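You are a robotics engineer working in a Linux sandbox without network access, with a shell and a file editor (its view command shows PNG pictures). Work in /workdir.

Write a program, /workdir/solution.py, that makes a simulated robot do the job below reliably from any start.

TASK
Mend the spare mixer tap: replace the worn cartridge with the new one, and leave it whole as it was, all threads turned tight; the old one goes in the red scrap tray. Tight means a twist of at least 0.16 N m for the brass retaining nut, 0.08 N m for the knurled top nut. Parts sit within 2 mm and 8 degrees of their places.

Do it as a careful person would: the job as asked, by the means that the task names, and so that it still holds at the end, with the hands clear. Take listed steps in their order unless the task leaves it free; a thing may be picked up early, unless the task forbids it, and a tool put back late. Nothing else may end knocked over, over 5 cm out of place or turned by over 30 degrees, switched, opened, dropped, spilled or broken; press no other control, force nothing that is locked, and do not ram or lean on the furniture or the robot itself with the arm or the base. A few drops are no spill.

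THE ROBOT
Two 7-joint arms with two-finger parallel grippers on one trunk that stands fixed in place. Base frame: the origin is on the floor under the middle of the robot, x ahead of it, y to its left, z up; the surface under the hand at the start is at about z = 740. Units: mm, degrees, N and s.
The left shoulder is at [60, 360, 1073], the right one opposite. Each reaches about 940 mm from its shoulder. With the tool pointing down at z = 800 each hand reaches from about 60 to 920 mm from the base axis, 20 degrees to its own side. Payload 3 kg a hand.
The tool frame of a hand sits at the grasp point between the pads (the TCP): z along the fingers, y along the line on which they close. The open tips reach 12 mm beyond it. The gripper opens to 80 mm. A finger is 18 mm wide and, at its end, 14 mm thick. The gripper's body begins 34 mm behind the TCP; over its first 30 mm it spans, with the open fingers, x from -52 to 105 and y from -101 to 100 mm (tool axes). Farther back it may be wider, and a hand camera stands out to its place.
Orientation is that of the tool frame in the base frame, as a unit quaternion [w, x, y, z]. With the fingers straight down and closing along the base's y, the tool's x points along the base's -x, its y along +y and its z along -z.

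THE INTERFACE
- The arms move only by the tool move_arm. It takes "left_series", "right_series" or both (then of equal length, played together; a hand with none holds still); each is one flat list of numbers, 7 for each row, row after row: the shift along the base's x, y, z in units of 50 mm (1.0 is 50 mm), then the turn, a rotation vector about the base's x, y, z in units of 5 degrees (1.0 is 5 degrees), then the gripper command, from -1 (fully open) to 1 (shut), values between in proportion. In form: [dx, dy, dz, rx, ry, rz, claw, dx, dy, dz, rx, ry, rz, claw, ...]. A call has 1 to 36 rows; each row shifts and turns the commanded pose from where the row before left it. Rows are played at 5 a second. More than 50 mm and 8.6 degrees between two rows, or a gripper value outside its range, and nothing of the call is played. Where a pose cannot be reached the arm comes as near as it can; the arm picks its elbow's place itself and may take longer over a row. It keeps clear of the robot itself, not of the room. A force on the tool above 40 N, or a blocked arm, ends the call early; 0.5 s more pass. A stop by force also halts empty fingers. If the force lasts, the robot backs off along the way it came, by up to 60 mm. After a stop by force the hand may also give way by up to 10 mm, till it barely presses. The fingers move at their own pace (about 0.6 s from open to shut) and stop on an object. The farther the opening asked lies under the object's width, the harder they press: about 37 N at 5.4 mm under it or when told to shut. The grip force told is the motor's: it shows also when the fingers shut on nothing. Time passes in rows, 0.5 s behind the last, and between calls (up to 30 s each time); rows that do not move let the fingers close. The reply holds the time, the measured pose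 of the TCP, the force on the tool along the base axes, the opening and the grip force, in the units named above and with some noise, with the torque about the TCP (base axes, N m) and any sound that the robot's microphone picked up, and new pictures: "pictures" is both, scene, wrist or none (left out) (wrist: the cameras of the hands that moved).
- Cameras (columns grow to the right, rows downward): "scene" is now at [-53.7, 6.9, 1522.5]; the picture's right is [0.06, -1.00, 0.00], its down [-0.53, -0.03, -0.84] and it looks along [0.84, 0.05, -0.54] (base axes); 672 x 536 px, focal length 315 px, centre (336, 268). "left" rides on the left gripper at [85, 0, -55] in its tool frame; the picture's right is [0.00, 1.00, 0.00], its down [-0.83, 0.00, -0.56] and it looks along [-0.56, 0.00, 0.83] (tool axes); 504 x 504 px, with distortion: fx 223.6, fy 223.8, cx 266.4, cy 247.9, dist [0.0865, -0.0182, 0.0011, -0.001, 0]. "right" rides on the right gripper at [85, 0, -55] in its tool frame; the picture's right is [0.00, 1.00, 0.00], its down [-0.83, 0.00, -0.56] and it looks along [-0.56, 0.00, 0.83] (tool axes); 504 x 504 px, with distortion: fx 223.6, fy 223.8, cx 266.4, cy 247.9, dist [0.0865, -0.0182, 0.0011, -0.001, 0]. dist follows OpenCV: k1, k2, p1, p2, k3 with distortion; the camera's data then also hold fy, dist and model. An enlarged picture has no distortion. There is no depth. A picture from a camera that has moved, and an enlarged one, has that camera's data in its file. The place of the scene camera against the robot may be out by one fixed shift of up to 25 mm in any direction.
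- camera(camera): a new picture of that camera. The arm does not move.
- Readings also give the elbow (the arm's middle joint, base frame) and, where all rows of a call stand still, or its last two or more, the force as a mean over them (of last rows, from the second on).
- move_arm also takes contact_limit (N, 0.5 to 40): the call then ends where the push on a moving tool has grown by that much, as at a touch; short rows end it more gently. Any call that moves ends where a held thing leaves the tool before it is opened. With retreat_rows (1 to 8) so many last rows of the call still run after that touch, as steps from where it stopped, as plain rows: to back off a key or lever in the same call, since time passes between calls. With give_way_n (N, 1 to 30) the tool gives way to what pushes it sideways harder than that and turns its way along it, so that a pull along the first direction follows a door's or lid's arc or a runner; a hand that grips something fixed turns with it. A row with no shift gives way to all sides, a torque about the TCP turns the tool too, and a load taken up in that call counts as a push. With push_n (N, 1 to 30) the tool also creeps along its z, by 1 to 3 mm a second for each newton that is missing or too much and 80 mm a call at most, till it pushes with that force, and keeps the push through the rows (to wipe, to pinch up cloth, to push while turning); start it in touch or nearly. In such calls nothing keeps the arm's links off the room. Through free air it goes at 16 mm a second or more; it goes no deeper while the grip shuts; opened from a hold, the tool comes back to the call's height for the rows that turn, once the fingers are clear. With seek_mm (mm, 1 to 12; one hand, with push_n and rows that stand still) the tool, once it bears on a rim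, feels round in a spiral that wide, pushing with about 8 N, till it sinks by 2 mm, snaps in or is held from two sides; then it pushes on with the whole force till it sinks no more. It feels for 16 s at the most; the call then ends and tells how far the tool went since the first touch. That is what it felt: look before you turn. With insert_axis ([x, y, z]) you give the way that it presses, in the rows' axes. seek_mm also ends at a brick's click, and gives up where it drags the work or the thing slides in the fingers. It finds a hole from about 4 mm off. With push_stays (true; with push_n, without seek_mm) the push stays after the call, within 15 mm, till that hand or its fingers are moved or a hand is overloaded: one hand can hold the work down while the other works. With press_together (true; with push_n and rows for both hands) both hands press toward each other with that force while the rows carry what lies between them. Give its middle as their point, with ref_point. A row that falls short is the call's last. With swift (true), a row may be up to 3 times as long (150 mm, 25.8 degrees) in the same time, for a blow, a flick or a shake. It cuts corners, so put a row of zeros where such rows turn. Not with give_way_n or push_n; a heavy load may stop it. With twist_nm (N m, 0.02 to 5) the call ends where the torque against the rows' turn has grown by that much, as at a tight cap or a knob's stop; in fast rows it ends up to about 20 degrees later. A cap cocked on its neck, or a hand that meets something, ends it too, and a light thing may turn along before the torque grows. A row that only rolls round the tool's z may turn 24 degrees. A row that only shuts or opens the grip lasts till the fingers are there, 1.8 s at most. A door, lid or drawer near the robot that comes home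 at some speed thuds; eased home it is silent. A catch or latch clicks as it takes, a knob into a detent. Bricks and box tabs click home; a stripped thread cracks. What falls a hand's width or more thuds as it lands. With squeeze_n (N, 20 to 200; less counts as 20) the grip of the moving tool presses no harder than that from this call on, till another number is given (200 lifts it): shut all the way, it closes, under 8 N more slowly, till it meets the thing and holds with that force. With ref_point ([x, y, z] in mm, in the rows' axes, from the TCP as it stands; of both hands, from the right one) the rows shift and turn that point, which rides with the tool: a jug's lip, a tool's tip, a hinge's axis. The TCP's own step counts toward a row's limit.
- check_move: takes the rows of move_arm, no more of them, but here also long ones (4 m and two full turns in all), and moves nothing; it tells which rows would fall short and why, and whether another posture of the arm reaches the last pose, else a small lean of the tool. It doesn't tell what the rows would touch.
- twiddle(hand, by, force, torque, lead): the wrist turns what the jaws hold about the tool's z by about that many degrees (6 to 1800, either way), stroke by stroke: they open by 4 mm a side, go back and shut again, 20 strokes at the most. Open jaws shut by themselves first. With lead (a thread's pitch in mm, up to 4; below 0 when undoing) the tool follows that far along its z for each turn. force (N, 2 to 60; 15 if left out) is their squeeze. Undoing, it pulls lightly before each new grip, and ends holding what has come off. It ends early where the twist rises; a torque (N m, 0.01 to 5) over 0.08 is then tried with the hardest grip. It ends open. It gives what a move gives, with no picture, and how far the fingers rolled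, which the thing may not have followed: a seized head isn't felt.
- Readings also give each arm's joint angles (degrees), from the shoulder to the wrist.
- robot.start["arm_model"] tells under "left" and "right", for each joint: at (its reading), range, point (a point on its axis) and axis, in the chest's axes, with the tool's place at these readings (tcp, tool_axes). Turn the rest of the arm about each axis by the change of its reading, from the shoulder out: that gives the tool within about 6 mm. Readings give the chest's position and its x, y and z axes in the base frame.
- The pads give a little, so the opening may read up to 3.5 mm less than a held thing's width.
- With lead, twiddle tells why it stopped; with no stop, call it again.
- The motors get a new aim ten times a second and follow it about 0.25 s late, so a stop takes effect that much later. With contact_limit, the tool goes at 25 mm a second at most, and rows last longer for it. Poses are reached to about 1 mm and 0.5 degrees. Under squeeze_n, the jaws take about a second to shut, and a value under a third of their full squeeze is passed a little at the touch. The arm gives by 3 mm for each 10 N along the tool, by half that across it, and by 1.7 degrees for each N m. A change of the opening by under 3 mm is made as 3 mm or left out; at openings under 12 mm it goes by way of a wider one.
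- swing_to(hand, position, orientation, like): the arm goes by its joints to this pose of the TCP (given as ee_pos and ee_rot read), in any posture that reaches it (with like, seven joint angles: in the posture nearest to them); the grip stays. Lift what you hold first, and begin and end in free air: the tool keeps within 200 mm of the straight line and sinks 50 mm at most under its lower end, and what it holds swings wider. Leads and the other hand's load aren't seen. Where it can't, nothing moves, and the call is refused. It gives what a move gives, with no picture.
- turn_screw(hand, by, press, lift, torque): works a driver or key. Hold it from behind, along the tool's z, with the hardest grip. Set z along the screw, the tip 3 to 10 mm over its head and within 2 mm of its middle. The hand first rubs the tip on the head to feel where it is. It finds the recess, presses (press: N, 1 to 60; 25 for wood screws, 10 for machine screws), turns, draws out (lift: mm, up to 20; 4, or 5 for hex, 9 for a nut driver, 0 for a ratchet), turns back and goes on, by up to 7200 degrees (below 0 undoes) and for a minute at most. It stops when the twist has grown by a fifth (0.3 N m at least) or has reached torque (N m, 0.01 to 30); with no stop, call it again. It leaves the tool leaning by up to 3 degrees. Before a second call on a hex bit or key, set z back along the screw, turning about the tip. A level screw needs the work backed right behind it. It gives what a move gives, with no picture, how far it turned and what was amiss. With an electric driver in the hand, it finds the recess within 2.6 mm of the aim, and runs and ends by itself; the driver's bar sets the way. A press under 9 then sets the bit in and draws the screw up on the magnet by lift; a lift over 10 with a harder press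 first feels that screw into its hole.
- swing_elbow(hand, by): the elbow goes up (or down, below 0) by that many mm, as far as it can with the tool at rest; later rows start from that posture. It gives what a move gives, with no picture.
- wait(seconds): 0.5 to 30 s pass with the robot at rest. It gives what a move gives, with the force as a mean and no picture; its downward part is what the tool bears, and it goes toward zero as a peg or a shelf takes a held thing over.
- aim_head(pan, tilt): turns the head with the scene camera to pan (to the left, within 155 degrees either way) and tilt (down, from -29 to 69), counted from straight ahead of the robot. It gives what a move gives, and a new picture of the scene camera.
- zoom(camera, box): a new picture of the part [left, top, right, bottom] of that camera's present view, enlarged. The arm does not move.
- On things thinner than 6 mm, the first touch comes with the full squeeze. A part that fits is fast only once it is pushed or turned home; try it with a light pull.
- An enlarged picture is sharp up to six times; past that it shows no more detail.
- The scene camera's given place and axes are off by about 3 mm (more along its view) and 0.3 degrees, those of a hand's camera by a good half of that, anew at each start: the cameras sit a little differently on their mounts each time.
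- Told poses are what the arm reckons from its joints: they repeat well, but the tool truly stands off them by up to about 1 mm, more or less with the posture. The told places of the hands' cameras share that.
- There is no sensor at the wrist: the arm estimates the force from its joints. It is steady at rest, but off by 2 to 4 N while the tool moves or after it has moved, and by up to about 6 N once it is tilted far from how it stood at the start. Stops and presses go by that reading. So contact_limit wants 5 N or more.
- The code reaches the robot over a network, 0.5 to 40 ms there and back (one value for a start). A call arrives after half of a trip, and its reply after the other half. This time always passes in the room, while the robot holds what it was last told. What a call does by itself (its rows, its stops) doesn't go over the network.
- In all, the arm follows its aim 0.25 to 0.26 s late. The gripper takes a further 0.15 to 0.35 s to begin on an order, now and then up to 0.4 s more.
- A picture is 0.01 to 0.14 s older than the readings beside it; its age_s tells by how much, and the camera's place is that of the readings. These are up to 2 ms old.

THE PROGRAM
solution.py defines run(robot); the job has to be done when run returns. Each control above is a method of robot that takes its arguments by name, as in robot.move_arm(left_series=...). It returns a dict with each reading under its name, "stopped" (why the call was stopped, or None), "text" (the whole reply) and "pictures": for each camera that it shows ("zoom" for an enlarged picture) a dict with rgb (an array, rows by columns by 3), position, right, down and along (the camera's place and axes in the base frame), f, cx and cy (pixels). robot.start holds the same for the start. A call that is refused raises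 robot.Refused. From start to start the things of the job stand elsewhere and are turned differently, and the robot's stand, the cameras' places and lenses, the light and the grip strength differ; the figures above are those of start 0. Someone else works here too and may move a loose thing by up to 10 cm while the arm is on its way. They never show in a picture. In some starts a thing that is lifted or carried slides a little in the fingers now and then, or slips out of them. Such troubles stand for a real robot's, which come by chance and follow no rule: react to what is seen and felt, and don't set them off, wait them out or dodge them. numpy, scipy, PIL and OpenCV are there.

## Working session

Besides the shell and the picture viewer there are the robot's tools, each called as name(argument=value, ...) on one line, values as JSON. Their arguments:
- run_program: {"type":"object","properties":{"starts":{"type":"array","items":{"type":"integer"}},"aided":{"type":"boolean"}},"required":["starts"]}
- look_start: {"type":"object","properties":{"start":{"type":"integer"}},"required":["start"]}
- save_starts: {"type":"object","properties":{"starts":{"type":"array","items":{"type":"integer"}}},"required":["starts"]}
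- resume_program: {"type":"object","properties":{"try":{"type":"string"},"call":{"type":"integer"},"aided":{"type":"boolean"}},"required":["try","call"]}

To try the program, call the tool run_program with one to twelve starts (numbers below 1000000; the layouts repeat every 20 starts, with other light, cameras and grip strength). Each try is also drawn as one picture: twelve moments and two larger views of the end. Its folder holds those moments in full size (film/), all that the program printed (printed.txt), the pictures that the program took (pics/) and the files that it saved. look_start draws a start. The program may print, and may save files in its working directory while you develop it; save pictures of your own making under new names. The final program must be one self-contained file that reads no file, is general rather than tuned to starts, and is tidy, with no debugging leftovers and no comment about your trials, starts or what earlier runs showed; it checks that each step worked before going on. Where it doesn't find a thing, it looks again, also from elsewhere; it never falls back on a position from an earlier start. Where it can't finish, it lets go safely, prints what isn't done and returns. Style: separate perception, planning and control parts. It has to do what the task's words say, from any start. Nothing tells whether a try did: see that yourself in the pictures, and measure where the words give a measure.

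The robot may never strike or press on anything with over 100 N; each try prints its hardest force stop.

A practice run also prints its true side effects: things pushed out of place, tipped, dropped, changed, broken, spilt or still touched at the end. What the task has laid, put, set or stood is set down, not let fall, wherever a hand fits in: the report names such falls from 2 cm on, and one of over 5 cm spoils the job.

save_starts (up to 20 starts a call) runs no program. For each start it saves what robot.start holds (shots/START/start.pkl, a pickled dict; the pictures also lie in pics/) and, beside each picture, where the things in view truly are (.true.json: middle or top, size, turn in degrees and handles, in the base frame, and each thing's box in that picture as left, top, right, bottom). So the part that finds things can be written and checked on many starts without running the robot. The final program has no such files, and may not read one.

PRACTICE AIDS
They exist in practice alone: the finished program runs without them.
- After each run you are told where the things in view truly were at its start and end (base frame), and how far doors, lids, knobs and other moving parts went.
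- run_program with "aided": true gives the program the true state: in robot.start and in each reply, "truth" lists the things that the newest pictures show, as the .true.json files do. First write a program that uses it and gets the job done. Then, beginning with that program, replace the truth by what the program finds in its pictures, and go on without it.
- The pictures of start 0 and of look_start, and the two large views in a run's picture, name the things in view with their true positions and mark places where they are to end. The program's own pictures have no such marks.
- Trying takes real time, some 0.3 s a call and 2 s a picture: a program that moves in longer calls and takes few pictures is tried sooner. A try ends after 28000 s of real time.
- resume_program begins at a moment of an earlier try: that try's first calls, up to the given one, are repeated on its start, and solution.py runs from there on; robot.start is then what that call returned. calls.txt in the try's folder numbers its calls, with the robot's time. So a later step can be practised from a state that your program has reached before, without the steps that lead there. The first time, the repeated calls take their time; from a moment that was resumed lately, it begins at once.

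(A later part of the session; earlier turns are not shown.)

```bash
cd /workdir && cat src/80_job.py; cat dev/wrap.py
```

```text
# ======================================================================== the job

TRIES = 14
LOOK_OPENING = 66.0


class Job:
    def __init__(self, robot):
        self.robot, self.bench = robot, Bench()
        self.arms = [Arm(robot, side) for side in ("left", "right")]        # the one that works on the tap comes first
        self.eyes = {arm: Eye(robot, arm) for arm in self.arms}
        self.lookouts = []                  # arms and poses, each with its picture of the table as it was at first
        self.misses = Counter()             # part -> how often in a row it could not be found or picked up

    def other(self, arm):
        return self.arms[arm is self.arms[0]]

    def nearest(self, place):
        return min(self.arms, key=lambda arm: level_distance(arm.shoulder, place))

    def rest(self, arm, *busy):
        pose = rest_pose(arm, self.other(arm).aim.p, *busy)
        if norm(arm.aim.p - pose.p) > 20:
            with suppress(OutOfReach):
                arm.go(*plan_route(self.bench, arm, pose))
        if arm.contorted:
            arm.swing(pose)

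    def get_ready(self, arm, goal):
        """Have the other arm out of the way, and this one in a posture that leaves its joints room."""
        self.rest(self.other(arm), goal.p)
        if arm.contorted:
            self.rest(arm)

    def travel(self, arm, goal):
        self.get_ready(arm, goal)
        arm.go(*plan_route(self.bench, arm, goal), opening=None if arm.load else LOOK_OPENING)

    def can_travel(self, arm, goal, then):
        self.get_ready(arm, goal)
        return arm.reaches([*plan_route(self.bench, arm, goal), then])

    # ---------------------------------------------------------------- looking

    def survey(self):
        """Calibrate the cameras, and find the tap, the new cartridge and the scrap tray."""
        bench, uncalibrated = self.bench, set(self.arms)
        for poses in zip(*map(survey_poses, self.arms)):
            views = {}
            for arm, pose in zip(self.arms, poses):
                arm.go(pose)
                if arm in uncalibrated and self.eyes[arm].calibrate():
                    uncalibrated.remove(arm)
                views[arm] = self.eyes[arm].look(pose.at_height(bench.table).p + 60 * X, 330)
            bench.overviews += views.values()
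            bench.tap = bench.tap or spot_tap(views.values(), bench.fitted, bench.table)
            for arm, view in views.items():
                bench.tray = bench.tray or spot_tray(self.eyes[arm], view, bench.table)
                bench.holder = bench.holder or spot_spare(self.eyes[arm], view, bench.table)
            if bench.tap and bench.tray and bench.holder and not uncalibrated:
                bench.loose[NEW] = bench.holder
                self.arms.sort(key=lambda arm: level_distance(arm.shoulder, bench.tap.p))
                return
        raise Trouble("the tap, the new cartridge or the scrap tray is not to be seen")

    def look_out(self, arm, pose):
        self.travel(arm, pose)
        return self.eyes[arm].look(pose(70 * Z), 600)

    def note_table(self):
        """Take pictures of the table while nothing has been moved yet."""
        self.lookouts = [(arm, pose, self.look_out(arm, pose))
                         for arm in self.arms[::-1] for pose in lookout_poses(self.bench, arm)]
        self.bench.overviews += [view for *_, view in self.lookouts]

    def find_tap(self):
        """Hover over the tap and measure where it stands. Sightings that agree are averaged."""
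        arm, bench = self.arms[0], self.bench
        for aside in (0, 0, 30, -30):
            self.travel(arm, within_reach(arm, bench.tap @ fingers_down([0, aside, OVER_TAP])))
            seen = measure_stand(self.eyes[arm], bench.fitted, bench.tap)
            if seen:
                change = twist_between(bench.tap, seen)
                bench.tap = moved(bench.tap, change / 4) if norm(change) < 2.2 else seen
                if norm(change) < 15:
                    return
        raise Trouble("the tap is not to be seen")

    def inspect(self, part):
        """Measure the topmost part on the tap; gives its pose, or None if it is not there."""
        self.find_tap()
        bench, view = self.bench, self.eyes[self.arms[0]].look(self.bench.tap(150 * Z), 40)
        bench.tap = measure_neck(view, bench.fitted, bench.tap)
        pose = measure_fitted(view, part, bench.fitted, bench.tap)
        if pose:
            bench.forget(part)
            bench.fitted[part] = bench.tap.inverse() @ pose
        return pose

    def measure(self, arm, part, just_found=False):
        """Measure a loose part from where the hand is."""
        known = self.bench.loose[part]
        pose = measure_loose(self.close_view(arm, known(part.middle), part.radius + 18, part), part, known)
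        if not (pose or just_found):
            raise Lost(part, known.p, "is not where it was")
        self.bench.loose[part] = pose or known

    def close_view(self, arm, place, radius, part):
        """A picture in which to look for a part on the table, with allowance for what the other things hide."""
        bench, view = self.bench, self.eyes[arm].look(place, radius)
        others = [(other.shape, pose) for other, pose in bench.loose.items() if other is not part]
        view.erase(TRAY_SHAPE, bench.tray)
        for shape, pose in ((tap_shape(bench.fitted, True), bench.tap), *others):
            if level_distance(pose.p, place) < radius + 110:
                view.erase(shape, pose)
                view.blocker.join(shape, pose, edges=False)
        return view

    def find_tray(self, arm):
        bench, eye = self.bench, self.eyes[arm]
        for aside in (0, 60, -60):
            self.travel(arm, within_reach(arm, fingers_down(bench.tray.p + [-50, aside, OVER_TAP])))
            tray = spot_tray(eye, eye.look(bench.tray.p, 260), bench.table)
            if tray:
                bench.tray = tray
                return
        raise Trouble("the scrap tray is not to be seen")

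    def examine(self, part, place):
        """The best fit of a part that may lie anyhow near a place."""
        arm, bench, views = self.nearest(place), self.bench, []
        for viewpoint in close_viewpoints(bench, place, self.misses[part]):
            self.travel(arm, within_reach(arm, viewpoint))
            views.append(self.close_view(arm, place, 80, part))
        levels = [TRAY_FLOOR / 2, PLATE_TOP][:2 if level_distance(place, bench.tap.p) < 140 else 1]
        return fit_stray(views, part, place, np.add(bench.table, levels))

    def hunt(self, part):
        """Look for a lost part on the tap, and wherever the table no longer looks as it did at first."""
        bench, last, sightings, fit = self.bench, self.bench.lost[part], [], Fit(None, 0.0)
        if level_distance(last, bench.tap.p) < 60 and self.inspect(part):
            return
        for arm, pose, before in self.lookouts[::-1]:
            now = self.look_out(arm, pose)
            sightings += changes(before, now, bench.tap, bench.expected_changes() + self.eyes[arm].finger_corners())
        for place in places_to_search(bench, sightings, last):
            if fit.score < FAIR:
                with suppress(OutOfReach):
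                    fit = max(fit, self.examine(part, place), key=lambda found: found.score)
        if fit.score < LIKELY:
            self.misses[part] += 1
            raise Trouble(f"the {part.name} is nowhere to be seen")
        bench.forget(part)
        bench.loose[part] = fit.pose
        bench.strays.add(part)

    def check_load(self, arm):
        """Measure how the part sits in the fingers."""
        pose = self.eyes[arm].held_pose()
        arm.load_pose, arm.load_seen = pose or arm.load_pose, bool(pose)
        if not pose:
            arm.play([0.0])

    # ---------------------------------------------------------------- handling

    def take_off(self, part):
        arm, bench, pose = self.arms[0], self.bench, self.inspect(part)
        if not pose:
            raise Lost(part, bench.tap.p, "is not on the tap")
        rise, spin = bench.fitted[part].p[2] - part.seat, bench.tap.yaw - pose.yaw
        arm.grasp(grip_on(part, pose, spin - wrap(spin, part.period) if part.period else spin))
        if part.pitch:
            unscrew(arm, max(60, 360 * (part.turns - max(0, rise - 0.6) / part.pitch)), bench.table + OVER_TAP)
        elif not arm.draw_out(bench.table + OVER_TAP, 21):
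            raise Trouble(f"the {part.name} does not come off")
        bench.forget(part)
        return arm

    def choose_grip(self, part, arms):
        """The best grip that an arm can get to. One that has failed twice makes way for the next."""
        for arm, grip in itertools.islice(plan_grips(self.bench, arms, part), (self.misses[part] - 1) // 2 % 3, 40):
            if self.can_travel(arm, grip.standoff(20), grip.tool):
                return arm, grip
        raise Trouble(f"there is no room for a hand at the {part.name}")

    def pick_up(self, part, arms):
        bench, just_found = self.bench, part in self.bench.strays
        bench.strays.discard(part)
        self.misses[part] += 1
        arm, grip = self.choose_grip(part, arms)
        self.travel(arm, grip.standoff(20))
        self.measure(arm, part, just_found)
        arm, grip = self.choose_grip(part, [arm])
        if norm(rotvec(grip.tool.R @ arm.aim.R.T)) > 15:
            self.travel(arm, grip.standoff(20))
        arm.grasp(grip)
        if not arm.draw_out(arm.aim.p[2] + (22 if grip.tool.tilt > 160 else 6), 15):
            raise Trouble(f"the {part.name} is stuck")
        bench.forget(part)
        self.misses[part] = 0
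        return arm

    def take(self, part, arm):
        """Take a part from where it is; gives the arm that holds it. That is this one if it can be,
        unless the part lies on its head and has to be handed over to it."""
        for holder in self.arms:
            if holder.load is part:
                return holder
        if part in self.bench.fitted:
            return self.take_off(part)
        arms = [arm, self.other(arm)]
        return self.pick_up(part, arms[::-1] if self.bench.loose[part].tilt > 135 else arms)

    def choose_rest(self, arm, place):
        for tool in plan_rest(self.bench, arm, place):
            if self.can_travel(arm, tool.shifted(HOVER * Z), tool):
                return tool
        self.bench.taken.append(place)
        raise Trouble(f"the {arm.load.name} cannot be brought to its place")

    def set_down(self, arm, place):
        """Lower the load till it bears on its place, and let go. One that hangs askew swings level on the way."""
        part, bench = arm.load, self.bench
        self.travel(arm, self.choose_rest(arm, place).shifted(HOVER * Z))
        self.check_load(arm)
        goal = self.choose_rest(arm, place)
        if norm(rotvec(goal.R @ arm.aim.R.T)) > 8 or arm.aim.p[2] < goal.p[2] + 10:
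            self.travel(arm, goal.shifted(HOVER * Z))
        if not arm.feel(goal.shifted(3 * Z), 10, 5):
            arm.feel(goal.at_height(place[2] + 4), 7, 1)
        elif arm.load_seen and arm.pose.p[2] > goal.p[2] + 8:
            bench.taken.append(place)
            raise Trouble(f"something is in the way where the {part.name} is to stand")
        bench.loose[part] = settled(part, arm.pose @ arm.load_pose, place[2])
        arm.withdraw()

    def park(self, arm, *others):
        """Set the load down on the table, within reach of the other arms given, and be sure of how it lies."""
        part, place = arm.load, parking_place(self.bench, arm, *others)
        self.set_down(arm, place)
        if self.bench.loose[part].tilt > 5 or not arm.load_seen:
            self.bench.lose(part, place)
            self.hunt(part)

    def hand_over(self, giver):
        """Pass a part that was taken upside down to the other hand; gives the arm that holds it then."""
        part, taker = giver.load, self.other(giver)
        self.travel(giver, plan_handover(self.bench, giver)[0])
        self.check_load(giver)
        if not can_hand_over(giver):
            return giver
        offer, meeting = plan_handover(self.bench, giver)
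        giver.go(offer)
        taker.go(meeting @ Pose(-150 * Z), meeting @ Pose(-45 * Z), opening=LOOK_OPENING)
        giver.settle()
        expected = giver.pose @ giver.load_pose
        fit = fit_part(self.eyes[taker].look(expected(part.middle), part.radius + 18), part, expected, span=5)
        if fit.score < FAINT:
            raise Trouble(f"the {part.name} is not held out as it should be")
        taker.grasp(grip_on(part, fit.pose, (fit.pose.inverse() @ meeting).yaw))
        giver.free_place = giver.aim(-120 * Z)
        giver.withdraw()
        return taker

    def fetch(self, arm, part):
        """Get a part into this arm's hand, by way of the table if it lies wrong or out of that arm's reach."""
        for _ in range(5):
            holder = self.take(part, arm)
            if can_hand_over(holder):
                holder = self.hand_over(holder)
            if holder is arm and has_working_grip(arm):
                return
            self.park(holder, arm)
        raise Trouble(f"the {part.name} cannot be gripped as it has to be")

    # ---------------------------------------------------------------- steps

    def remove(self, part):
        bench, arm = self.bench, self.arms[0]
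        if part not in bench.loose or (part in bench.strays and bench.is_in_the_way(part)):
            self.park(self.take(part, arm), arm)

    def scrap(self, part):
        bench, nearest = self.bench, self.nearest(self.bench.tray.p)
        if part in bench.strays or not bench.in_tray(part):
            arm = self.take(part, nearest)
            if not reaches_tray(bench, arm):
                self.park(arm, nearest)
                arm = self.take(part, nearest)
            self.find_tray(arm)
            self.set_down(arm, scrap_place(bench, arm))
        self.find_tray(nearest)
        self.measure(nearest, part)
        if not bench.in_tray(part):
            raise Trouble(f"the {part.name} is not in the scrap tray")

    def install(self, part):
        arm, bench = self.arms[0], self.bench
        self.fetch(arm, part)
        self.find_tap()
        self.check_load(arm)
        if not has_working_grip(arm):
            raise Trouble(f"the {part.name} has shifted in the fingers")
        seat, goal = plan_fitting(bench, arm)
        self.travel(arm, goal.at_height(arm.aim.p[2]))
        bench.fitted[part] = seat
        put_on(arm, goal)
        if part.pitch:
            screw_on(arm, bench.tap((part.seat + part.grip) * Z))
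        arm.withdraw()
        if not self.inspect(part):
            raise Lost(part, bench.tap.p, "did not stay on the tap")
        askew = part.period >= 180 and abs(wrap(bench.fitted[part].yaw, part.period)) > 6.5
        if bench.fitted[part].p[2] > part.seat + part.proud or askew:
            raise Trouble(f"the {part.name} is not home")

    def stand_clear(self):
        for arm in self.arms:
            self.rest(arm)

    # ---------------------------------------------------------------- recovery

    def free_hands(self, empty=True):
        """Bring both hands back to free air. What rests on something is let go; what does not is set down or kept."""
        bench = self.bench
        for arm in sorted(self.arms, key=lambda arm: arm.load is not None):
            if arm.load in bench.fitted and arm.draw_out(bench.table + OVER_TAP, 10):
                bench.forget(arm.load)
            if not arm.load or arm.load in (*bench.fitted, *bench.loose):
                arm.withdraw()
                continue
            self.check_load(arm)
            if empty:
                self.park(arm)

    def attempt(self, step, *arguments):
        """Do a step, recovering from what goes wrong; tells whether it worked."""
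        for retry in range(TRIES):
            try:
                if retry:
                    self.free_hands(empty=retry % 3 == 0)
                    for part in list(self.bench.lost):
                        self.hunt(part)
                step(*arguments)
                return True
            except (Trouble, self.robot.Refused) as trouble:
                print(f"Setback: {trouble}")
                if isinstance(trouble, Lost):
                    self.bench.lose(trouble.part, trouble.place)
        return False

    def give_up(self):
        for step in (self.free_hands, self.stand_clear):
            try:
                step()
            except (Trouble, self.robot.Refused) as trouble:
                print(f"While clearing the hands: {trouble}")

    def run(self):
        covers = (TOP_NUT, LEVER, DOME, BRASS_NUT)
        agenda = ([(self.remove, part) for part in covers] + [(self.scrap, WORN)]
                  + [(self.install, part) for part in (NEW, *covers[::-1])])
        if self.attempt(self.survey) and self.attempt(self.note_table):
            while agenda and self.attempt(*agenda[0]):
                del agenda[0]
            if agenda or not self.attempt(self.stand_clear):
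                self.give_up()
        undone = ", ".join(f"{step.__name__} the {part.name}" for step, part in agenda)
        print(f"Not done: {undone}." if agenda else "The tap is mended, and the worn cartridge is in the scrap tray.")


def run(robot):
    Job(robot).run()

# ---- development wrapper
import pickle, time, traceback, os
np.set_printoptions(precision=2, suppress=True, linewidth=200)
_LOG=None; _REPLAY=None; _HOOK=None
def L(*a):
    print(*a,file=_LOG); _LOG.flush()
def PS(p): return 'None' if p is None else f'{p.p} yaw {p.yaw:.1f} tilt {min(p.tilt,180-p.tilt):.1f}'
class _Robot:
    def __init__(s,r):
        s.r=r; s.Refused=r.Refused; s.n=0; s.tape=[]; s.old=[]; s.start=r.start
        if _REPLAY:
            d,n=_REPLAY; T=pickle.load(open(f'/workdir/runs/{d}/tape.pkl','rb')); s.start=T[0]; s.old=T[1:n+1]
        s.tape.append(s.start)
    def __getattr__(s,name):
        def f(**k):
            if s.old:
                nm,kk,r=s.old.pop(0); assert nm==name,(s.n,nm,name)
                if name=='zoom':
                    z=dict(r['pictures']['zoom']); z['rgb']=cv2.imdecode(z['rgb'],1); r=dict(r,pictures={'zoom':z})
            else: r=getattr(s.r,name)(**k)
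            s.n+=1
            if name=='zoom':
                z=dict(r['pictures']['zoom']); z['rgb']=cv2.imencode('.png',np.asarray(z['rgb'],np.uint8))[1]; s.tape.append((name,k,dict(r,pictures={'zoom':z})))
                View.count=s.n; View.truth=r.get('truth')
                return r
            s.tape.append((name,k,r))
            if name in('check_move','camera'):
                if 'every row' not in r['text']: L(' ',s.n,name,r['text'][:200])
                return r
            sides=[x for x in('left','right') if x+'_series' in k or k.get('hand')==x] or s.sides; s.sides=sides
            for h in sides:
                q=Pose(r[h+'_ee_pos'],Rotation.from_quat(np.roll(r[h+'_ee_rot'],-1)).as_matrix())
                extra=[l[:110] for l in r['text'].split('\n') if not l.startswith(('left_','right_','clock','chest','head pan','left joints','right joints','stops so'))]
                L(f'  {s.n} {name[:4]} {h[0]} n{len(k.get(h+"_series",[]))//7}',{a:b for a,b in k.items() if 'series' not in a and a!='seconds'} or '','t',r['clock'],PS(q),'q7',r[h+'_joint angles'][-1],'F',r[h+'_ft_force'],'Tz',r[h+'_torque'][2],'w',r[h+'_width'],'g',r[h+'_grip_force'],extra or '')
            return r
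        return f
_vi=View.__init__
def _init(s,*a):
    _vi(s,*a); s.n=View.count
View.__init__=_init
_k=[0]
def _draw(view,shape,pose,text):
    im=view.rgb.copy(); p,t=view.outline(shape,pose)
    if len(p):
        P=pose(p); uv=view.project(P); d,w=view.nearest_edges(uv,view.normals(P,t@pose.R.T),2)
        for (u,v),ww in zip(uv,w): cv2.circle(im,(int(round(u)),int(round(v))),1,(0,255,0) if ww>.3 else (255,0,0),-1)
    cv2.putText(im,text,(4,498),0,.5,(0,255,255),1); _k[0]+=1
    cv2.imwrite(f'o{view.n:03d}_{_k[0]:03d}.jpg',im[...,::-1])
_search=search
def search(views,shape,guesses,*a,**k):
    import sys
    t=time.process_time(); f=_search(views,shape,guesses,*a,**k); who=sys._getframe(1).f_code.co_name+'<'+sys._getframe(2).f_code.co_name
    L(f'    #{views[0].n} {who} score {f.score:.2f}',PS(f.pose),f'({len(guesses)} guesses {time.process_time()-t:.1f}s)')
    _draw(views[0],shape,f.pose,f'{who} {f.score:.2f}'); return f
def _trace(cls,name):
    fn=getattr(cls,name)
    def g(s,*a,**k):
        tag=name+' '+' '.join(getattr(x,'name',getattr(x,'side',getattr(x,'__name__',''))) for x in a)
        if name not in('check_load','find_tap','inspect','measure','fetch','park','choose_grip','choose_rest','take','examine'): L('>',tag)
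        if _HOOK: _HOOK(s,name,a)
        try: r=fn(s,*a,**k)
        except Trouble as e: 
            if not hasattr(e,'told'): e.told=1; L('!',tag,e)
            raise
        if name=='check_load': L('   = held',a[0].load.name,a[0].load_pose.p,rotvec(turn(Y,180)@a[0].load_pose.R))
        if name=='inspect' and a[0] in s.bench.fitted: L('   = seat',a[0].name,PS(s.bench.fitted[a[0]]),'tap',PS(s.bench.tap))
        if name=='choose_grip': L('   = grip',r[0].side,PS(r[1].tool),'spin, lean',np.round(grip_angles(r[1].tool.inverse()@r[1].target)),'open',r[1].opening)
        if name=='examine': L('   = examined',a[1],round(r.score,2),PS(r.pose),round(r.pose.tilt))
        return r
    g.__name__=name; setattr(cls,name,g)
for _n,_f in list(vars(Job).items()):
    if callable(_f) and _n not in('__init__','travel','run','other','attempt','rest','get_ready','can_travel','close_view','look_out','nearest'): _trace(Job,_n)
_put=put_on
def put_on(arm,goal):
    try: _put(arm,goal)
    finally: L('   = put',arm.pose.p-goal.p)
_run=run
def run(robot):
    global _LOG
    _LOG=open('log.txt','w'); r=_Robot(robot)
    try: _run(r)
    except Exception: e=traceback.format_exc(); L(e); print(e[-300:])
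    finally: pickle.dump(r.tape,open('tape.pkl','wb'))
```

run_program(starts=[8,47,0,22,62,81,83,85,87,89,84,86], aided=true)

```text
start 8: the program ran to its end; ended at 577 s after 359 calls; force stops 1, the hardest at 40 N; side effects: none; picture: runs/050_start8/film.png
truly, at the start (base frame, mm): spare mixer tap middle [687.0, 71.0, 809.0], turned -92.0 degrees; new cartridge middle [711.0, 342.0, 791.0], turned -88.0 degrees; tap lever middle [666.0, 72.0, 902.0], turned -92.0 degrees; dome cover middle [698.0, 71.0, 882.0], turned -92.0 degrees; knurled top nut middle [698.0, 71.0, 913.0], turned -92.0 degrees; red scrap tray top [703.0, -237.0, 749.0], turned -105.0 degrees; spares tray middle [711.0, 342.0, 754.0], turned -88.0 degrees; scrap tray middle [703.0, -237.0, 758.0], turned -105.0 degrees
truly, at the end (base frame, mm): spare mixer tap middle [687.0, 71.0, 809.0], turned -92.0 degrees; new cartridge middle [698.0, 71.0, 873.0], turned -94.0 degrees; tap lever middle [666.0, 76.0, 903.0], turned -99.0 degrees; dome cover middle [698.0, 71.0, 882.0], turned -100.0 degrees; knurled top nut middle [698.0, 71.0, 913.0], turned -76.0 degrees; worn cartridge middle [690.0, -192.0, 790.0], turned -131.0 degrees; red scrap tray top [703.0, -237.0, 749.0], turned -105.0 degrees
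Setback: the lever does not go on
The tap is mended, and the worn cartridge is in the scrap tray.

start 47: the program ran to its end; ended at 558 s after 338 calls; force stops 0; side effects: none; picture: runs/050_start47/film.png
truly, at the start (base frame, mm): spare mixer tap middle [673.0, 99.0, 802.0], turned -91.0 degrees; new cartridge middle [692.0, 387.0, 784.0], turned -87.0 degrees; tap lever middle [652.0, 100.0, 895.0], turned -91.0 degrees; dome cover middle [684.0, 99.0, 875.0], turned -91.0 degrees; knurled top nut middle [684.0, 99.0, 906.0], turned -91.0 degrees; red scrap tray top [699.0, -193.0, 742.0], turned -95.0 degrees; scrap tray middle [699.0, -193.0, 751.0], turned -95.0 degrees
truly, at the end (base frame, mm): spare mixer tap middle [673.0, 99.0, 802.0], turned -92.0 degrees; new cartridge middle [684.0, 99.0, 865.0], turned -89.0 degrees; tap lever middle [651.0, 98.0, 895.0], turned -89.0 degrees; dome cover middle [684.0, 99.0, 875.0], turned -81.0 degrees; knurled top nut middle [684.0, 99.0, 906.0], turned -113.0 degrees; worn cartridge middle [674.0, -153.0, 783.0], turned -91.0 degrees; red scrap tray top [699.0, -193.0, 742.0], turned -95.0 degrees; spares tray middle [692.0, 387.0, 747.0], turned -87.0 degrees
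The tap is mended, and the worn cartridge is in the scrap tray.

start 0: the program ran to its end; ended at 636 s after 395 calls; force stops 0; side effects: none; picture: runs/050_start0/film.png
truly, at the start (base frame, mm): spare mixer tap middle [813.0, 119.0, 803.0], turned -93.0 degrees; new cartridge middle [839.0, 378.0, 785.0], turned -93.0 degrees; tap lever middle [792.0, 120.0, 897.0], turned -93.0 degrees; dome cover middle [824.0, 118.0, 877.0], turned -93.0 degrees; knurled top nut middle [824.0, 118.0, 907.0], turned -93.0 degrees; red scrap tray top [823.0, -185.0, 743.0], turned -68.0 degrees
truly, at the end (base frame, mm): spare mixer tap middle [814.0, 119.0, 803.0], turned -93.0 degrees; new cartridge middle [825.0, 119.0, 867.0], turned -90.0 degrees; tap lever middle [792.0, 120.0, 897.0], turned -92.0 degrees; dome cover middle [825.0, 118.0, 877.0], turned -84.0 degrees; knurled top nut middle [825.0, 118.0, 907.0], turned -86.0 degrees; worn cartridge middle [816.0, -178.0, 784.0], turned -127.0 degrees; red scrap tray top [823.0, -185.0, 743.0], turned -68.0 degrees
Setback: the brass nut has shifted in the fingers
Setback: the brass nut slipped out of the fingers
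The tap is mended, and the worn cartridge is in the scrap tray.

start 22: the program ran to its end; ended at 566 s after 334 calls; force stops 0; side effects: none; picture: runs/050_start22/film.png
truly, at the start (base frame, mm): spare mixer tap middle [799.0, 135.0, 805.0], turned -92.0 degrees; new cartridge middle [824.0, 402.0, 787.0], turned -81.0 degrees; tap lever middle [778.0, 136.0, 899.0], turned -92.0 degrees; dome cover middle [810.0, 135.0, 878.0], turned -92.0 degrees; knurled top nut middle [810.0, 135.0, 909.0], turned -92.0 degrees; red scrap tray top [806.0, -174.0, 745.0], turned -99.0 degrees; scrap tray middle [806.0, -174.0, 754.0], turned -99.0 degrees; spares tray middle [824.0, 402.0, 750.0], turned -81.0 degrees
truly, at the end (base frame, mm): spare mixer tap middle [799.0, 135.0, 805.0], turned -92.0 degrees; new cartridge middle [810.0, 134.0, 869.0], turned -96.0 degrees; tap lever middle [778.0, 139.0, 899.0], turned -99.0 degrees; dome cover middle [810.0, 135.0, 878.0], turned -106.0 degrees; knurled top nut middle [810.0, 135.0, 909.0], turned -110.0 degrees; worn cartridge middle [810.0, -145.0, 786.0], turned -125.0 degrees; red scrap tray top [806.0, -174.0, 745.0], turned -99.0 degrees
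The tap is mended, and the worn cartridge is in the scrap tray.

start 62: the program ran to its end; ended at 565 s after 343 calls; force stops 0; side effects: none; picture: runs/050_start62/film.png
truly, at the start (base frame, mm): spare mixer tap middle [799.0, 135.0, 804.0], turned -92.0 degrees; new cartridge middle [824.0, 402.0, 786.0], turned -81.0 degrees; tap lever middle [778.0, 136.0, 897.0], turned -92.0 degrees; dome cover middle [810.0, 135.0, 877.0], turned -92.0 degrees; knurled top nut middle [810.0, 135.0, 907.0], turned -92.0 degrees; red scrap tray top [806.0, -174.0, 744.0], turned -99.0 degrees
truly, at the end (base frame, mm): spare mixer tap middle [799.0, 135.0, 804.0], turned -92.0 degrees; new cartridge middle [810.0, 135.0, 867.0], turned -90.0 degrees; tap lever middle [777.0, 137.0, 897.0], turned -94.0 degrees; dome cover middle [810.0, 135.0, 877.0], turned -97.0 degrees; knurled top nut middle [810.0, 135.0, 907.0], turned -88.0 degrees; worn cartridge middle [813.0, -147.0, 784.0], turned -124.0 degrees; red scrap tray top [806.0, -174.0, 744.0], turned -99.0 degrees
The tap is mended, and the worn cartridge is in the scrap tray.

start 81: the program ran to its end; ended at 584 s after 357 calls; force stops 0; side effects: none; picture: runs/050_start81/film.png
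truly, at the start (base frame, mm): spare mixer tap middle [723.0, 177.0, 810.0], turned -83.0 degrees; new cartridge middle [703.0, 431.0, 792.0], turned -87.0 degrees; tap lever middle [702.0, 174.0, 903.0], turned -83.0 degrees; dome cover middle [734.0, 178.0, 883.0], turned -83.0 degrees; knurled top nut middle [734.0, 178.0, 914.0], turned -83.0 degrees; red scrap tray top [751.0, -114.0, 750.0], turned -81.0 degrees; scrap tray middle [751.0, -114.0, 759.0], turned -81.0 degrees; spares tray middle [703.0, 431.0, 755.0], turned -87.0 degrees
truly, at the end (base frame, mm): spare mixer tap middle [723.0, 177.0, 810.0], turned -83.0 degrees; new cartridge middle [734.0, 179.0, 873.0], turned -80.0 degrees; tap lever middle [701.0, 174.0, 903.0], turned -83.0 degrees; dome cover middle [734.0, 178.0, 883.0], turned -83.0 degrees; knurled top nut middle [734.0, 178.0, 914.0], turned -89.0 degrees; worn cartridge middle [723.0, -80.0, 791.0], turned -83.0 degrees; red scrap tray top [751.0, -114.0, 750.0], turned -81.0 degrees; spares tray middle [703.0, 432.0, 755.0], turned -87.0 degrees
Setback: the brass nut is not where it was
The tap is mended, and the worn cartridge is in the scrap tray.

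start 83: the program ran to its end; ended at 554 s after 337 calls; force stops 0; side effects: none; picture: runs/050_start83/film.png
truly, at the start (base frame, mm): spare mixer tap middle [734.0, 190.0, 813.0], turned -91.0 degrees; new cartridge middle [747.0, 453.0, 795.0], turned -90.0 degrees; tap lever middle [713.0, 190.0, 906.0], turned -91.0 degrees; dome cover middle [745.0, 189.0, 886.0], turned -91.0 degrees; knurled top nut middle [745.0, 189.0, 916.0], turned -91.0 degrees; red scrap tray top [750.0, -121.0, 753.0], turned -72.0 degrees; scrap tray middle [750.0, -121.0, 761.0], turned -72.0 degrees
truly, at the end (base frame, mm): spare mixer tap middle [734.0, 190.0, 813.0], turned -91.0 degrees; new cartridge middle [745.0, 189.0, 876.0], turned -88.0 degrees; tap lever middle [713.0, 188.0, 906.0], turned -89.0 degrees; dome cover middle [745.0, 189.0, 886.0], turned -103.0 degrees; knurled top nut middle [745.0, 189.0, 916.0], turned -92.0 degrees; worn cartridge middle [712.0, -92.0, 793.0], turned -91.0 degrees; red scrap tray top [750.0, -121.0, 753.0], turned -72.0 degrees
The tap is mended, and the worn cartridge is in the scrap tray.

start 85: the program ran to its end; ended at 582 s after 350 calls; force stops 0; side effects: none; picture: runs/050_start85/film.png
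truly, at the start (base frame, mm): spare mixer tap middle [804.0, 114.0, 799.0], turned -92.0 degrees; new cartridge middle [819.0, 380.0, 781.0], turned -89.0 degrees; tap lever middle [783.0, 115.0, 892.0], turned -92.0 degrees; dome cover middle [815.0, 114.0, 872.0], turned -92.0 degrees; knurled top nut middle [815.0, 114.0, 903.0], turned -92.0 degrees; red scrap tray top [829.0, -186.0, 739.0], turned -83.0 degrees; spares tray middle [819.0, 380.0, 744.0], turned -89.0 degrees
truly, at the end (base frame, mm): spare mixer tap middle [804.0, 114.0, 799.0], turned -92.0 degrees; new cartridge middle [815.0, 114.0, 862.0], turned -88.0 degrees; tap lever middle [783.0, 114.0, 892.0], turned -90.0 degrees; dome cover middle [815.0, 114.0, 872.0], turned -90.0 degrees; knurled top nut middle [815.0, 114.0, 903.0], turned -89.0 degrees; worn cartridge middle [813.0, -226.0, 780.0], turned -92.0 degrees; red scrap tray top [829.0, -186.0, 739.0], turned -83.0 degrees
The tap is mended, and the worn cartridge is in the scrap tray.

start 87: the program ran to its end; ended at 544 s after 334 calls; force stops 0; side effects: none; picture: runs/050_start87/film.png
truly, at the start (base frame, mm): spare mixer tap middle [673.0, 99.0, 799.0], turned -91.0 degrees; new cartridge middle [692.0, 387.0, 781.0], turned -87.0 degrees; tap lever middle [652.0, 100.0, 892.0], turned -91.0 degrees; dome cover middle [684.0, 99.0, 872.0], turned -91.0 degrees; knurled top nut middle [684.0, 99.0, 903.0], turned -91.0 degrees; red scrap tray top [699.0, -193.0, 739.0], turned -95.0 degrees; spares tray middle [692.0, 387.0, 744.0], turned -87.0 degrees; scrap tray middle [699.0, -193.0, 748.0], turned -95.0 degrees
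truly, at the end (base frame, mm): spare mixer tap middle [673.0, 100.0, 799.0], turned -91.0 degrees; new cartridge middle [684.0, 99.0, 862.0], turned -88.0 degrees; tap lever middle [652.0, 99.0, 892.0], turned -90.0 degrees; dome cover middle [684.0, 99.0, 872.0], turned -92.0 degrees; knurled top nut middle [684.0, 99.0, 903.0], turned -90.0 degrees; worn cartridge middle [673.0, -152.0, 780.0], turned -92.0 degrees; red scrap tray top [699.0, -193.0, 739.0], turned -95.0 degrees; spares tray middle [692.0, 387.0, 744.0], turned -87.0 degrees
The tap is mended, and the worn cartridge is in the scrap tray.

start 89: the program ran to its end; ended at 550 s after 340 calls; force stops 0; side effects: none; picture: runs/050_start89/film.png
truly, at the start (base frame, mm): spare mixer tap middle [691.0, 305.0, 805.0], turned -85.0 degrees; new cartridge middle [682.0, 577.0, 787.0], turned -76.0 degrees; tap lever middle [670.0, 303.0, 898.0], turned -85.0 degrees; dome cover middle [703.0, 306.0, 878.0], turned -85.0 degrees; knurled top nut middle [703.0, 306.0, 908.0], turned -85.0 degrees; red scrap tray top [749.0, 7.0, 745.0], turned -92.0 degrees
truly, at the end (base frame, mm): spare mixer tap middle [691.0, 305.0, 805.0], turned -85.0 degrees; new cartridge middle [702.0, 306.0, 868.0], turned -89.0 degrees; tap lever middle [670.0, 308.0, 898.0], turned -93.0 degrees; dome cover middle [703.0, 306.0, 878.0], turned -96.0 degrees; knurled top nut middle [703.0, 306.0, 908.0], turned -81.0 degrees; worn cartridge middle [728.0, 46.0, 786.0], turned -85.0 degrees; red scrap tray top [749.0, 7.0, 745.0], turned -92.0 degrees
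The tap is mended, and the worn cartridge is in the scrap tray.

start 84: the program ran to its end; ended at 567 s after 347 calls; force stops 1, the hardest at 40 N; side effects: none; picture: runs/050_start84/film.png
truly, at the start (base frame, mm): spare mixer tap middle [812.0, 121.0, 810.0], turned -95.0 degrees; new cartridge middle [844.0, 381.0, 792.0], turned -92.0 degrees; tap lever middle [791.0, 123.0, 904.0], turned -95.0 degrees; dome cover middle [823.0, 120.0, 883.0], turned -95.0 degrees; knurled top nut middle [823.0, 120.0, 914.0], turned -95.0 degrees; red scrap tray top [811.0, -179.0, 750.0], turned -113.0 degrees; spares tray middle [844.0, 381.0, 755.0], turned -92.0 degrees
truly, at the end (base frame, mm): spare mixer tap middle [812.0, 121.0, 810.0], turned -95.0 degrees; new cartridge middle [823.0, 119.0, 874.0], turned -95.0 degrees; tap lever middle [791.0, 123.0, 904.0], turned -97.0 degrees; dome cover middle [823.0, 120.0, 883.0], turned -82.0 degrees; knurled top nut middle [823.0, 120.0, 914.0], turned -94.0 degrees; worn cartridge middle [813.0, -139.0, 791.0], turned -126.0 degrees; red scrap tray top [811.0, -179.0, 750.0], turned -113.0 degrees
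The tap is mended, and the worn cartridge is in the scrap tray.

start 86: the program ran to its end; ended at 553 s after 337 calls; force stops 0; side effects: none; picture: runs/050_start86/film.png
truly, at the start (base frame, mm): spare mixer tap middle [741.0, 75.0, 809.0], turned -90.0 degrees; new cartridge middle [754.0, 346.0, 791.0], turned -84.0 degrees; tap lever middle [720.0, 75.0, 902.0], turned -90.0 degrees; dome cover middle [753.0, 75.0, 882.0], turned -90.0 degrees; knurled top nut middle [753.0, 75.0, 912.0], turned -90.0 degrees; red scrap tray top [778.0, -212.0, 749.0], turned -95.0 degrees
truly, at the end (base frame, mm): spare mixer tap middle [742.0, 75.0, 809.0], turned -90.0 degrees; new cartridge middle [753.0, 75.0, 872.0], turned -87.0 degrees; tap lever middle [720.0, 74.0, 902.0], turned -88.0 degrees; dome cover middle [753.0, 75.0, 882.0], turned -101.0 degrees; knurled top nut middle [753.0, 75.0, 912.0], turned -79.0 degrees; worn cartridge middle [784.0, -188.0, 789.0], turned -127.0 degrees; red scrap tray top [778.0, -212.0, 749.0], turned -95.0 degrees
The tap is mended, and the worn cartridge is in the scrap tray.
```

```bash
cd /workdir && for s in 8 22 89 84 62 0; do echo "=== $s"; grep -v '^  [0-9]\|^    #' runs/050_start$s/log.txt | sed -n '/install new/,$p' | grep -v '= grip' | cut -c1-170; done
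```

```text
=== 8
> install new cartridge
> pick_up new cartridge 
   = held new cartridge [ 0.57  0.   54.69] [-0.12 -0.23  0.46]
   = put [-0.18 -0.05 -0.14]
   = seat new cartridge [-0.04 -0.26 86.46] yaw 3.3 tilt 0.0 tap [697.51  69.86 744.5 ] yaw -2.6 tilt 0.0
> install brass nut
> pick_up brass nut 
   = held brass nut [ 0.11  0.11 18.9 ] [ 0.11  0.34 -0.04]
   = put [-0.16  0.34  4.6 ]
   = seat brass nut [ -0.03  -0.03 122.92] yaw -1.3 tilt 0.0 tap [697.44  69.93 744.62] yaw -2.7 tilt 0.0
> install dome cover
> pick_up dome cover 
   = held dome cover [-0.24  0.04 13.47] [-0.11 -0.66 -0.14]
   = put [ 0.18 -0.05  0.75]
   = seat dome cover [  0.89   0.35 128.49] yaw -0.2 tilt 0.0 tap [697.38  70.07 744.69] yaw -2.6 tilt 0.0
> install lever
> pick_up lever 
   = held lever [ 0.67  0.06 14.23] [  0.13  -0.31 -68.31]
   = put [-0.24  0.06  7.46]
! install lever the lever does not go on
> free_hands 
   = held lever [ 0.67  0.07 14.19] [ -0.61  -0.13 151.76]
> install lever
   = held lever [ 0.65  0.04 14.21] [-0.09 -0.52 -1.66]
   = put [0.08 0.05 0.49]
   = seat lever [  0.61   0.   146.89] yaw 1.1 tilt 2.0 tap [697.04  70.13 745.02] yaw -2.6 tilt 0.0
> install top nut
> pick_up top nut 
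   = held top nut [-0.93  0.09 15.09] [ 0.11 -0.19 -0.09]
   = put [0.88 0.19 1.15]
   = seat top nut [  0.95   0.17 159.95] yaw -0.1 tilt 0.0 tap [697.19  70.16 744.85] yaw -2.6 tilt 0.0
> stand_clear 
=== 22
> install new cartridge
> pick_up new cartridge 
   = held new cartridge [-1.09 -0.03 54.67] [-0.14 -0.39  1.62]
   = put [-0.3  -0.06 -0.59]
   = seat new cartridge [ 0.26  0.19 86.61] yaw 3.3 tilt 0.0 tap [809.25 135.86 740.01] yaw -2.2 tilt 0.0
> install brass nut
> pick_up brass nut 
   = held brass nut [ 0.28  0.09 19.72] [ 0.34  0.74 -0.26]
   = put [-0.   -0.45  4.47]
   = seat brass nut [  0.05  -0.04 122.73] yaw -0.8 tilt 0.0 tap [809.03 135.84 740.03] yaw -2.2 tilt 0.0
> install dome cover
> pick_up dome cover 
   = held dome cover [-0.19  0.05 13.3 ] [ 0.12 -0.2   0.07]
   = put [ 0.54 -1.03  0.58]
   = seat dome cover [  0.84   0.12 128.45] yaw -0.0 tilt 0.0 tap [808.92 135.82 740.34] yaw -2.2 tilt 0.0
> install lever
> pick_up lever 
   = held lever [ 0.55  0.04 13.66] [0.12 0.24 1.33]
   = put [-0.04 -0.07  0.43]
   = seat lever [ -0.22   0.18 147.92] yaw 2.0 tilt 2.0 tap [808.75 135.9  740.1 ] yaw -2.2 tilt 0.0
> install top nut
> pick_up top nut 
   = held top nut [-0.78 -0.03 15.25] [-0.12  0.24 -0.08]
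   = put [ 0.14 -0.63  1.8 ]
   = seat top nut [  0.86  -0.49 160.16] yaw -0.3 tilt 0.0 tap [808.67 135.78 740.29] yaw -2.2 tilt 0.0
> stand_clear 
=== 89
> install new cartridge
> pick_up new cartridge 
   = held new cartridge [-0.26  0.02 55.35] [-0.01 -0.39  0.55]
   = put [-0.87 -0.31 -0.83]
   = seat new cartridge [ 0.11 -0.21 86.77] yaw 3.7 tilt 0.0 tap [702.9  305.34 740.18] yaw 4.8 tilt 0.0
> install brass nut
> pick_up brass nut 
   = held brass nut [ 0.12  0.01 19.42] [ 0.11  0.16 -0.02]
   = put [-0.16  0.24  4.54]
   = seat brass nut [ -0.05   0.03 122.93] yaw -1.4 tilt 0.0 tap [702.84 305.39 740.12] yaw 4.8 tilt 0.0
> install dome cover
> pick_up dome cover 
   = held dome cover [-0.32 -0.04 13.09] [-0.11 -0.63 -0.14]
   = put [ 0.38 -0.31  0.87]
   = seat dome cover [  0.23  -0.1  128.62] yaw -0.1 tilt 0.0 tap [702.5  305.43 740.38] yaw 4.9 tilt 0.0
> install lever
> pick_up lever 
   = held lever [ 0.07  0.04 13.88] [ 0.24  0.31 -0.38]
   = put [ 0.04 -0.38  0.79]
   = seat lever [  0.19   0.01 148.73] yaw 1.4 tilt 3.5 tap [702.38 305.51 740.03] yaw 4.9 tilt 0.0
> install top nut
> pick_up top nut 
   = held top nut [-0.27 -0.06 15.76] [-0.23 -0.54  0.02]
   = put [0.42 0.06 2.44]
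   = seat top nut [  0.17   0.17 161.  ] yaw 0.5 tilt 0.0 tap [702.3  305.55 739.97] yaw 4.9 tilt 0.0
> stand_clear 
=== 84
> install new cartridge
> pick_up new cartridge 
   = held new cartridge [-1.16 -0.01 55.2 ] [-0.2  -1.22  5.44]
   = put [-0.59 -0.19 -0.42]
   = seat new cartridge [-0.23 -0.25 86.75] yaw 1.5 tilt 0.0 tap [823.97 119.6  746.23] yaw -5.6 tilt 0.0
> install brass nut
> pick_up brass nut 
   = held brass nut [ 0.31 -0.02 18.72] [-0.34 -0.25  0.13]
   = put [-0.72  0.36  4.71]
   = seat brass nut [ -0.27  -0.05 123.13] yaw -1.1 tilt 0.0 tap [823.95 119.57 745.96] yaw -5.6 tilt 0.0
> install dome cover
> pick_up dome cover 
   = held dome cover [ 0.03  0.08 13.35] [-0.11 -0.1  -0.04]
   = put [ 0.16  0.16 -0.02]
   = seat dome cover [  0.13   0.08 128.38] yaw 0.1 tilt 0.0 tap [824.14 119.63 745.91] yaw -5.7 tilt 0.0
> install lever
> pick_up lever 
   = held lever [ 0.37  0.05 13.59] [ 0.   -0.32 -0.54]
   = put [-0.14 -0.29  0.38]
   = seat lever [  0.48  -0.49 148.73] yaw 0.2 tilt 5.7 tap [824.22 119.57 745.64] yaw -5.5 tilt 0.0
> install top nut
> pick_up top nut 
   = held top nut [-0.73  0.08 16.09] [ 0.12 -1.01 -0.03]
   = put [-0.47  0.38  2.03]
   = seat top nut [ -0.37   0.11 161.49] yaw 0.2 tilt 0.9 tap [824.19 119.65 745.69] yaw -5.6 tilt 0.0
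> stand_clear 
=== 62
> install new cartridge
> pick_up new cartridge 
   = held new cartridge [-0.76  0.09 56.14] [-0.03 -0.66 -0.08]
   = put [-0.18 -0.24 -1.71]
   = seat new cartridge [-0.22 -0.09 87.06] yaw 3.5 tilt 0.0 tap [809.69 134.68 739.72] yaw -2.2 tilt 0.0
> install brass nut
> pick_up brass nut 
   = held brass nut [ 0.23  0.03 19.16] [-0.11  0.09 -0.06]
   = put [0.29 0.21 4.18]
   = seat brass nut [ -0.01   0.1  122.91] yaw -0.8 tilt 0.0 tap [809.69 134.85 739.6 ] yaw -2.2 tilt 0.0
> install dome cover
> pick_up dome cover 
   = held dome cover [ 0.42  0.1  12.92] [ 0.12 -0.01 -0.16]
   = put [ 0.23 -0.11  0.68]
   = seat dome cover [  0.28  -0.   128.64] yaw -0.2 tilt 0.0 tap [809.87 134.88 739.71] yaw -2.2 tilt 0.0
> install lever
> pick_up lever 
   = held lever [ 0.71  0.08 13.75] [ 0.11 -0.01  0.67]
   = put [ 0.39 -0.01  0.76]
   = seat lever [  0.55   0.03 148.93] yaw 1.3 tilt 5.1 tap [809.79 134.93 739.29] yaw -2.1 tilt 0.0
> install top nut
> pick_up top nut 
   = held top nut [-0.16 -0.02 16.58] [-0.11 -0.33 -0.15]
   = put [ 0.36 -0.04  2.3 ]
   = seat top nut [ -0.07   0.01 161.24] yaw -0.1 tilt 0.0 tap [809.58 135.04 739.34] yaw -2.1 tilt 0.0
> stand_clear 
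=== 0
> install new cartridge
> pick_up new cartridge 
   = held new cartridge [-0.84 -0.08 55.39] [-0.12 -0.6  -0.56]
   = put [-0.59 -0.28 -0.62]
   = seat new cartridge [ 0.13  0.11 86.61] yaw 3.4 tilt 0.0 tap [824.72 118.42 739.12] yaw -3.6 tilt 0.0
> install brass nut
> pick_up brass nut 
   = held brass nut [ 0.45  0.08 24.01] [ 0.12 -0.11 -0.11]
! install brass nut the brass nut has shifted in the fingers
> free_hands 
   = held brass nut [ 0.58  0.08 23.94] [ 0.12 -0.01 -0.12]
> install brass nut
> set_down left 
   = held brass nut [ 0.57  0.1  23.95] [ 0.12  0.   -0.11]
> pick_up brass nut 
! find_tap  the brass nut slipped out of the fingers
> free_hands 
> hunt brass nut
   = examined [624.48 136.02 754.11] 0.86 [625.91 134.86 739.42] yaw -4.4 tilt 0.0 0
> install brass nut
> pick_up brass nut 
   = held brass nut [ 0.35  0.08 19.88] [ 0.11 -0.04 -0.11]
   = put [-0.37  0.13  4.65]
   = seat brass nut [ -0.13  -0.1  123.16] yaw -1.5 tilt 0.0 tap [824.88 118.44 738.94] yaw -3.7 tilt 0.0
> install dome cover
> pick_up dome cover 
   = held dome cover [ 0.21  0.06 13.33] [0.   0.21 0.35]
   = put [-0.   -0.23 -0.09]
   = seat dome cover [  0.14  -0.07 128.2 ] yaw 0.2 tilt 0.0 tap [824.93 118.37 738.64] yaw -3.7 tilt 0.0
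> install lever
> pick_up lever 
   = held lever [-0.11  0.11 13.74] [ 0.23 -0.1  -0.3 ]
   = put [-0.14  0.17  0.48]
   = seat lever [ -0.06  -0.03 148.33] yaw 1.3 tilt 4.6 tap [824.91 118.33 738.43] yaw -3.7 tilt 0.0
> install top nut
> pick_up top nut 
   = held top nut [-0.57  0.11 15.54] [ 0.11 -0.44  0.16]
   = put [ 0.14 -0.22  2.54]
   = seat top nut [ -0.12  -0.14 161.15] yaw -0.2 tilt 0.0 tap [824.97 118.34 738.51] yaw -3.7 tilt 0.0
> stand_clear 
```

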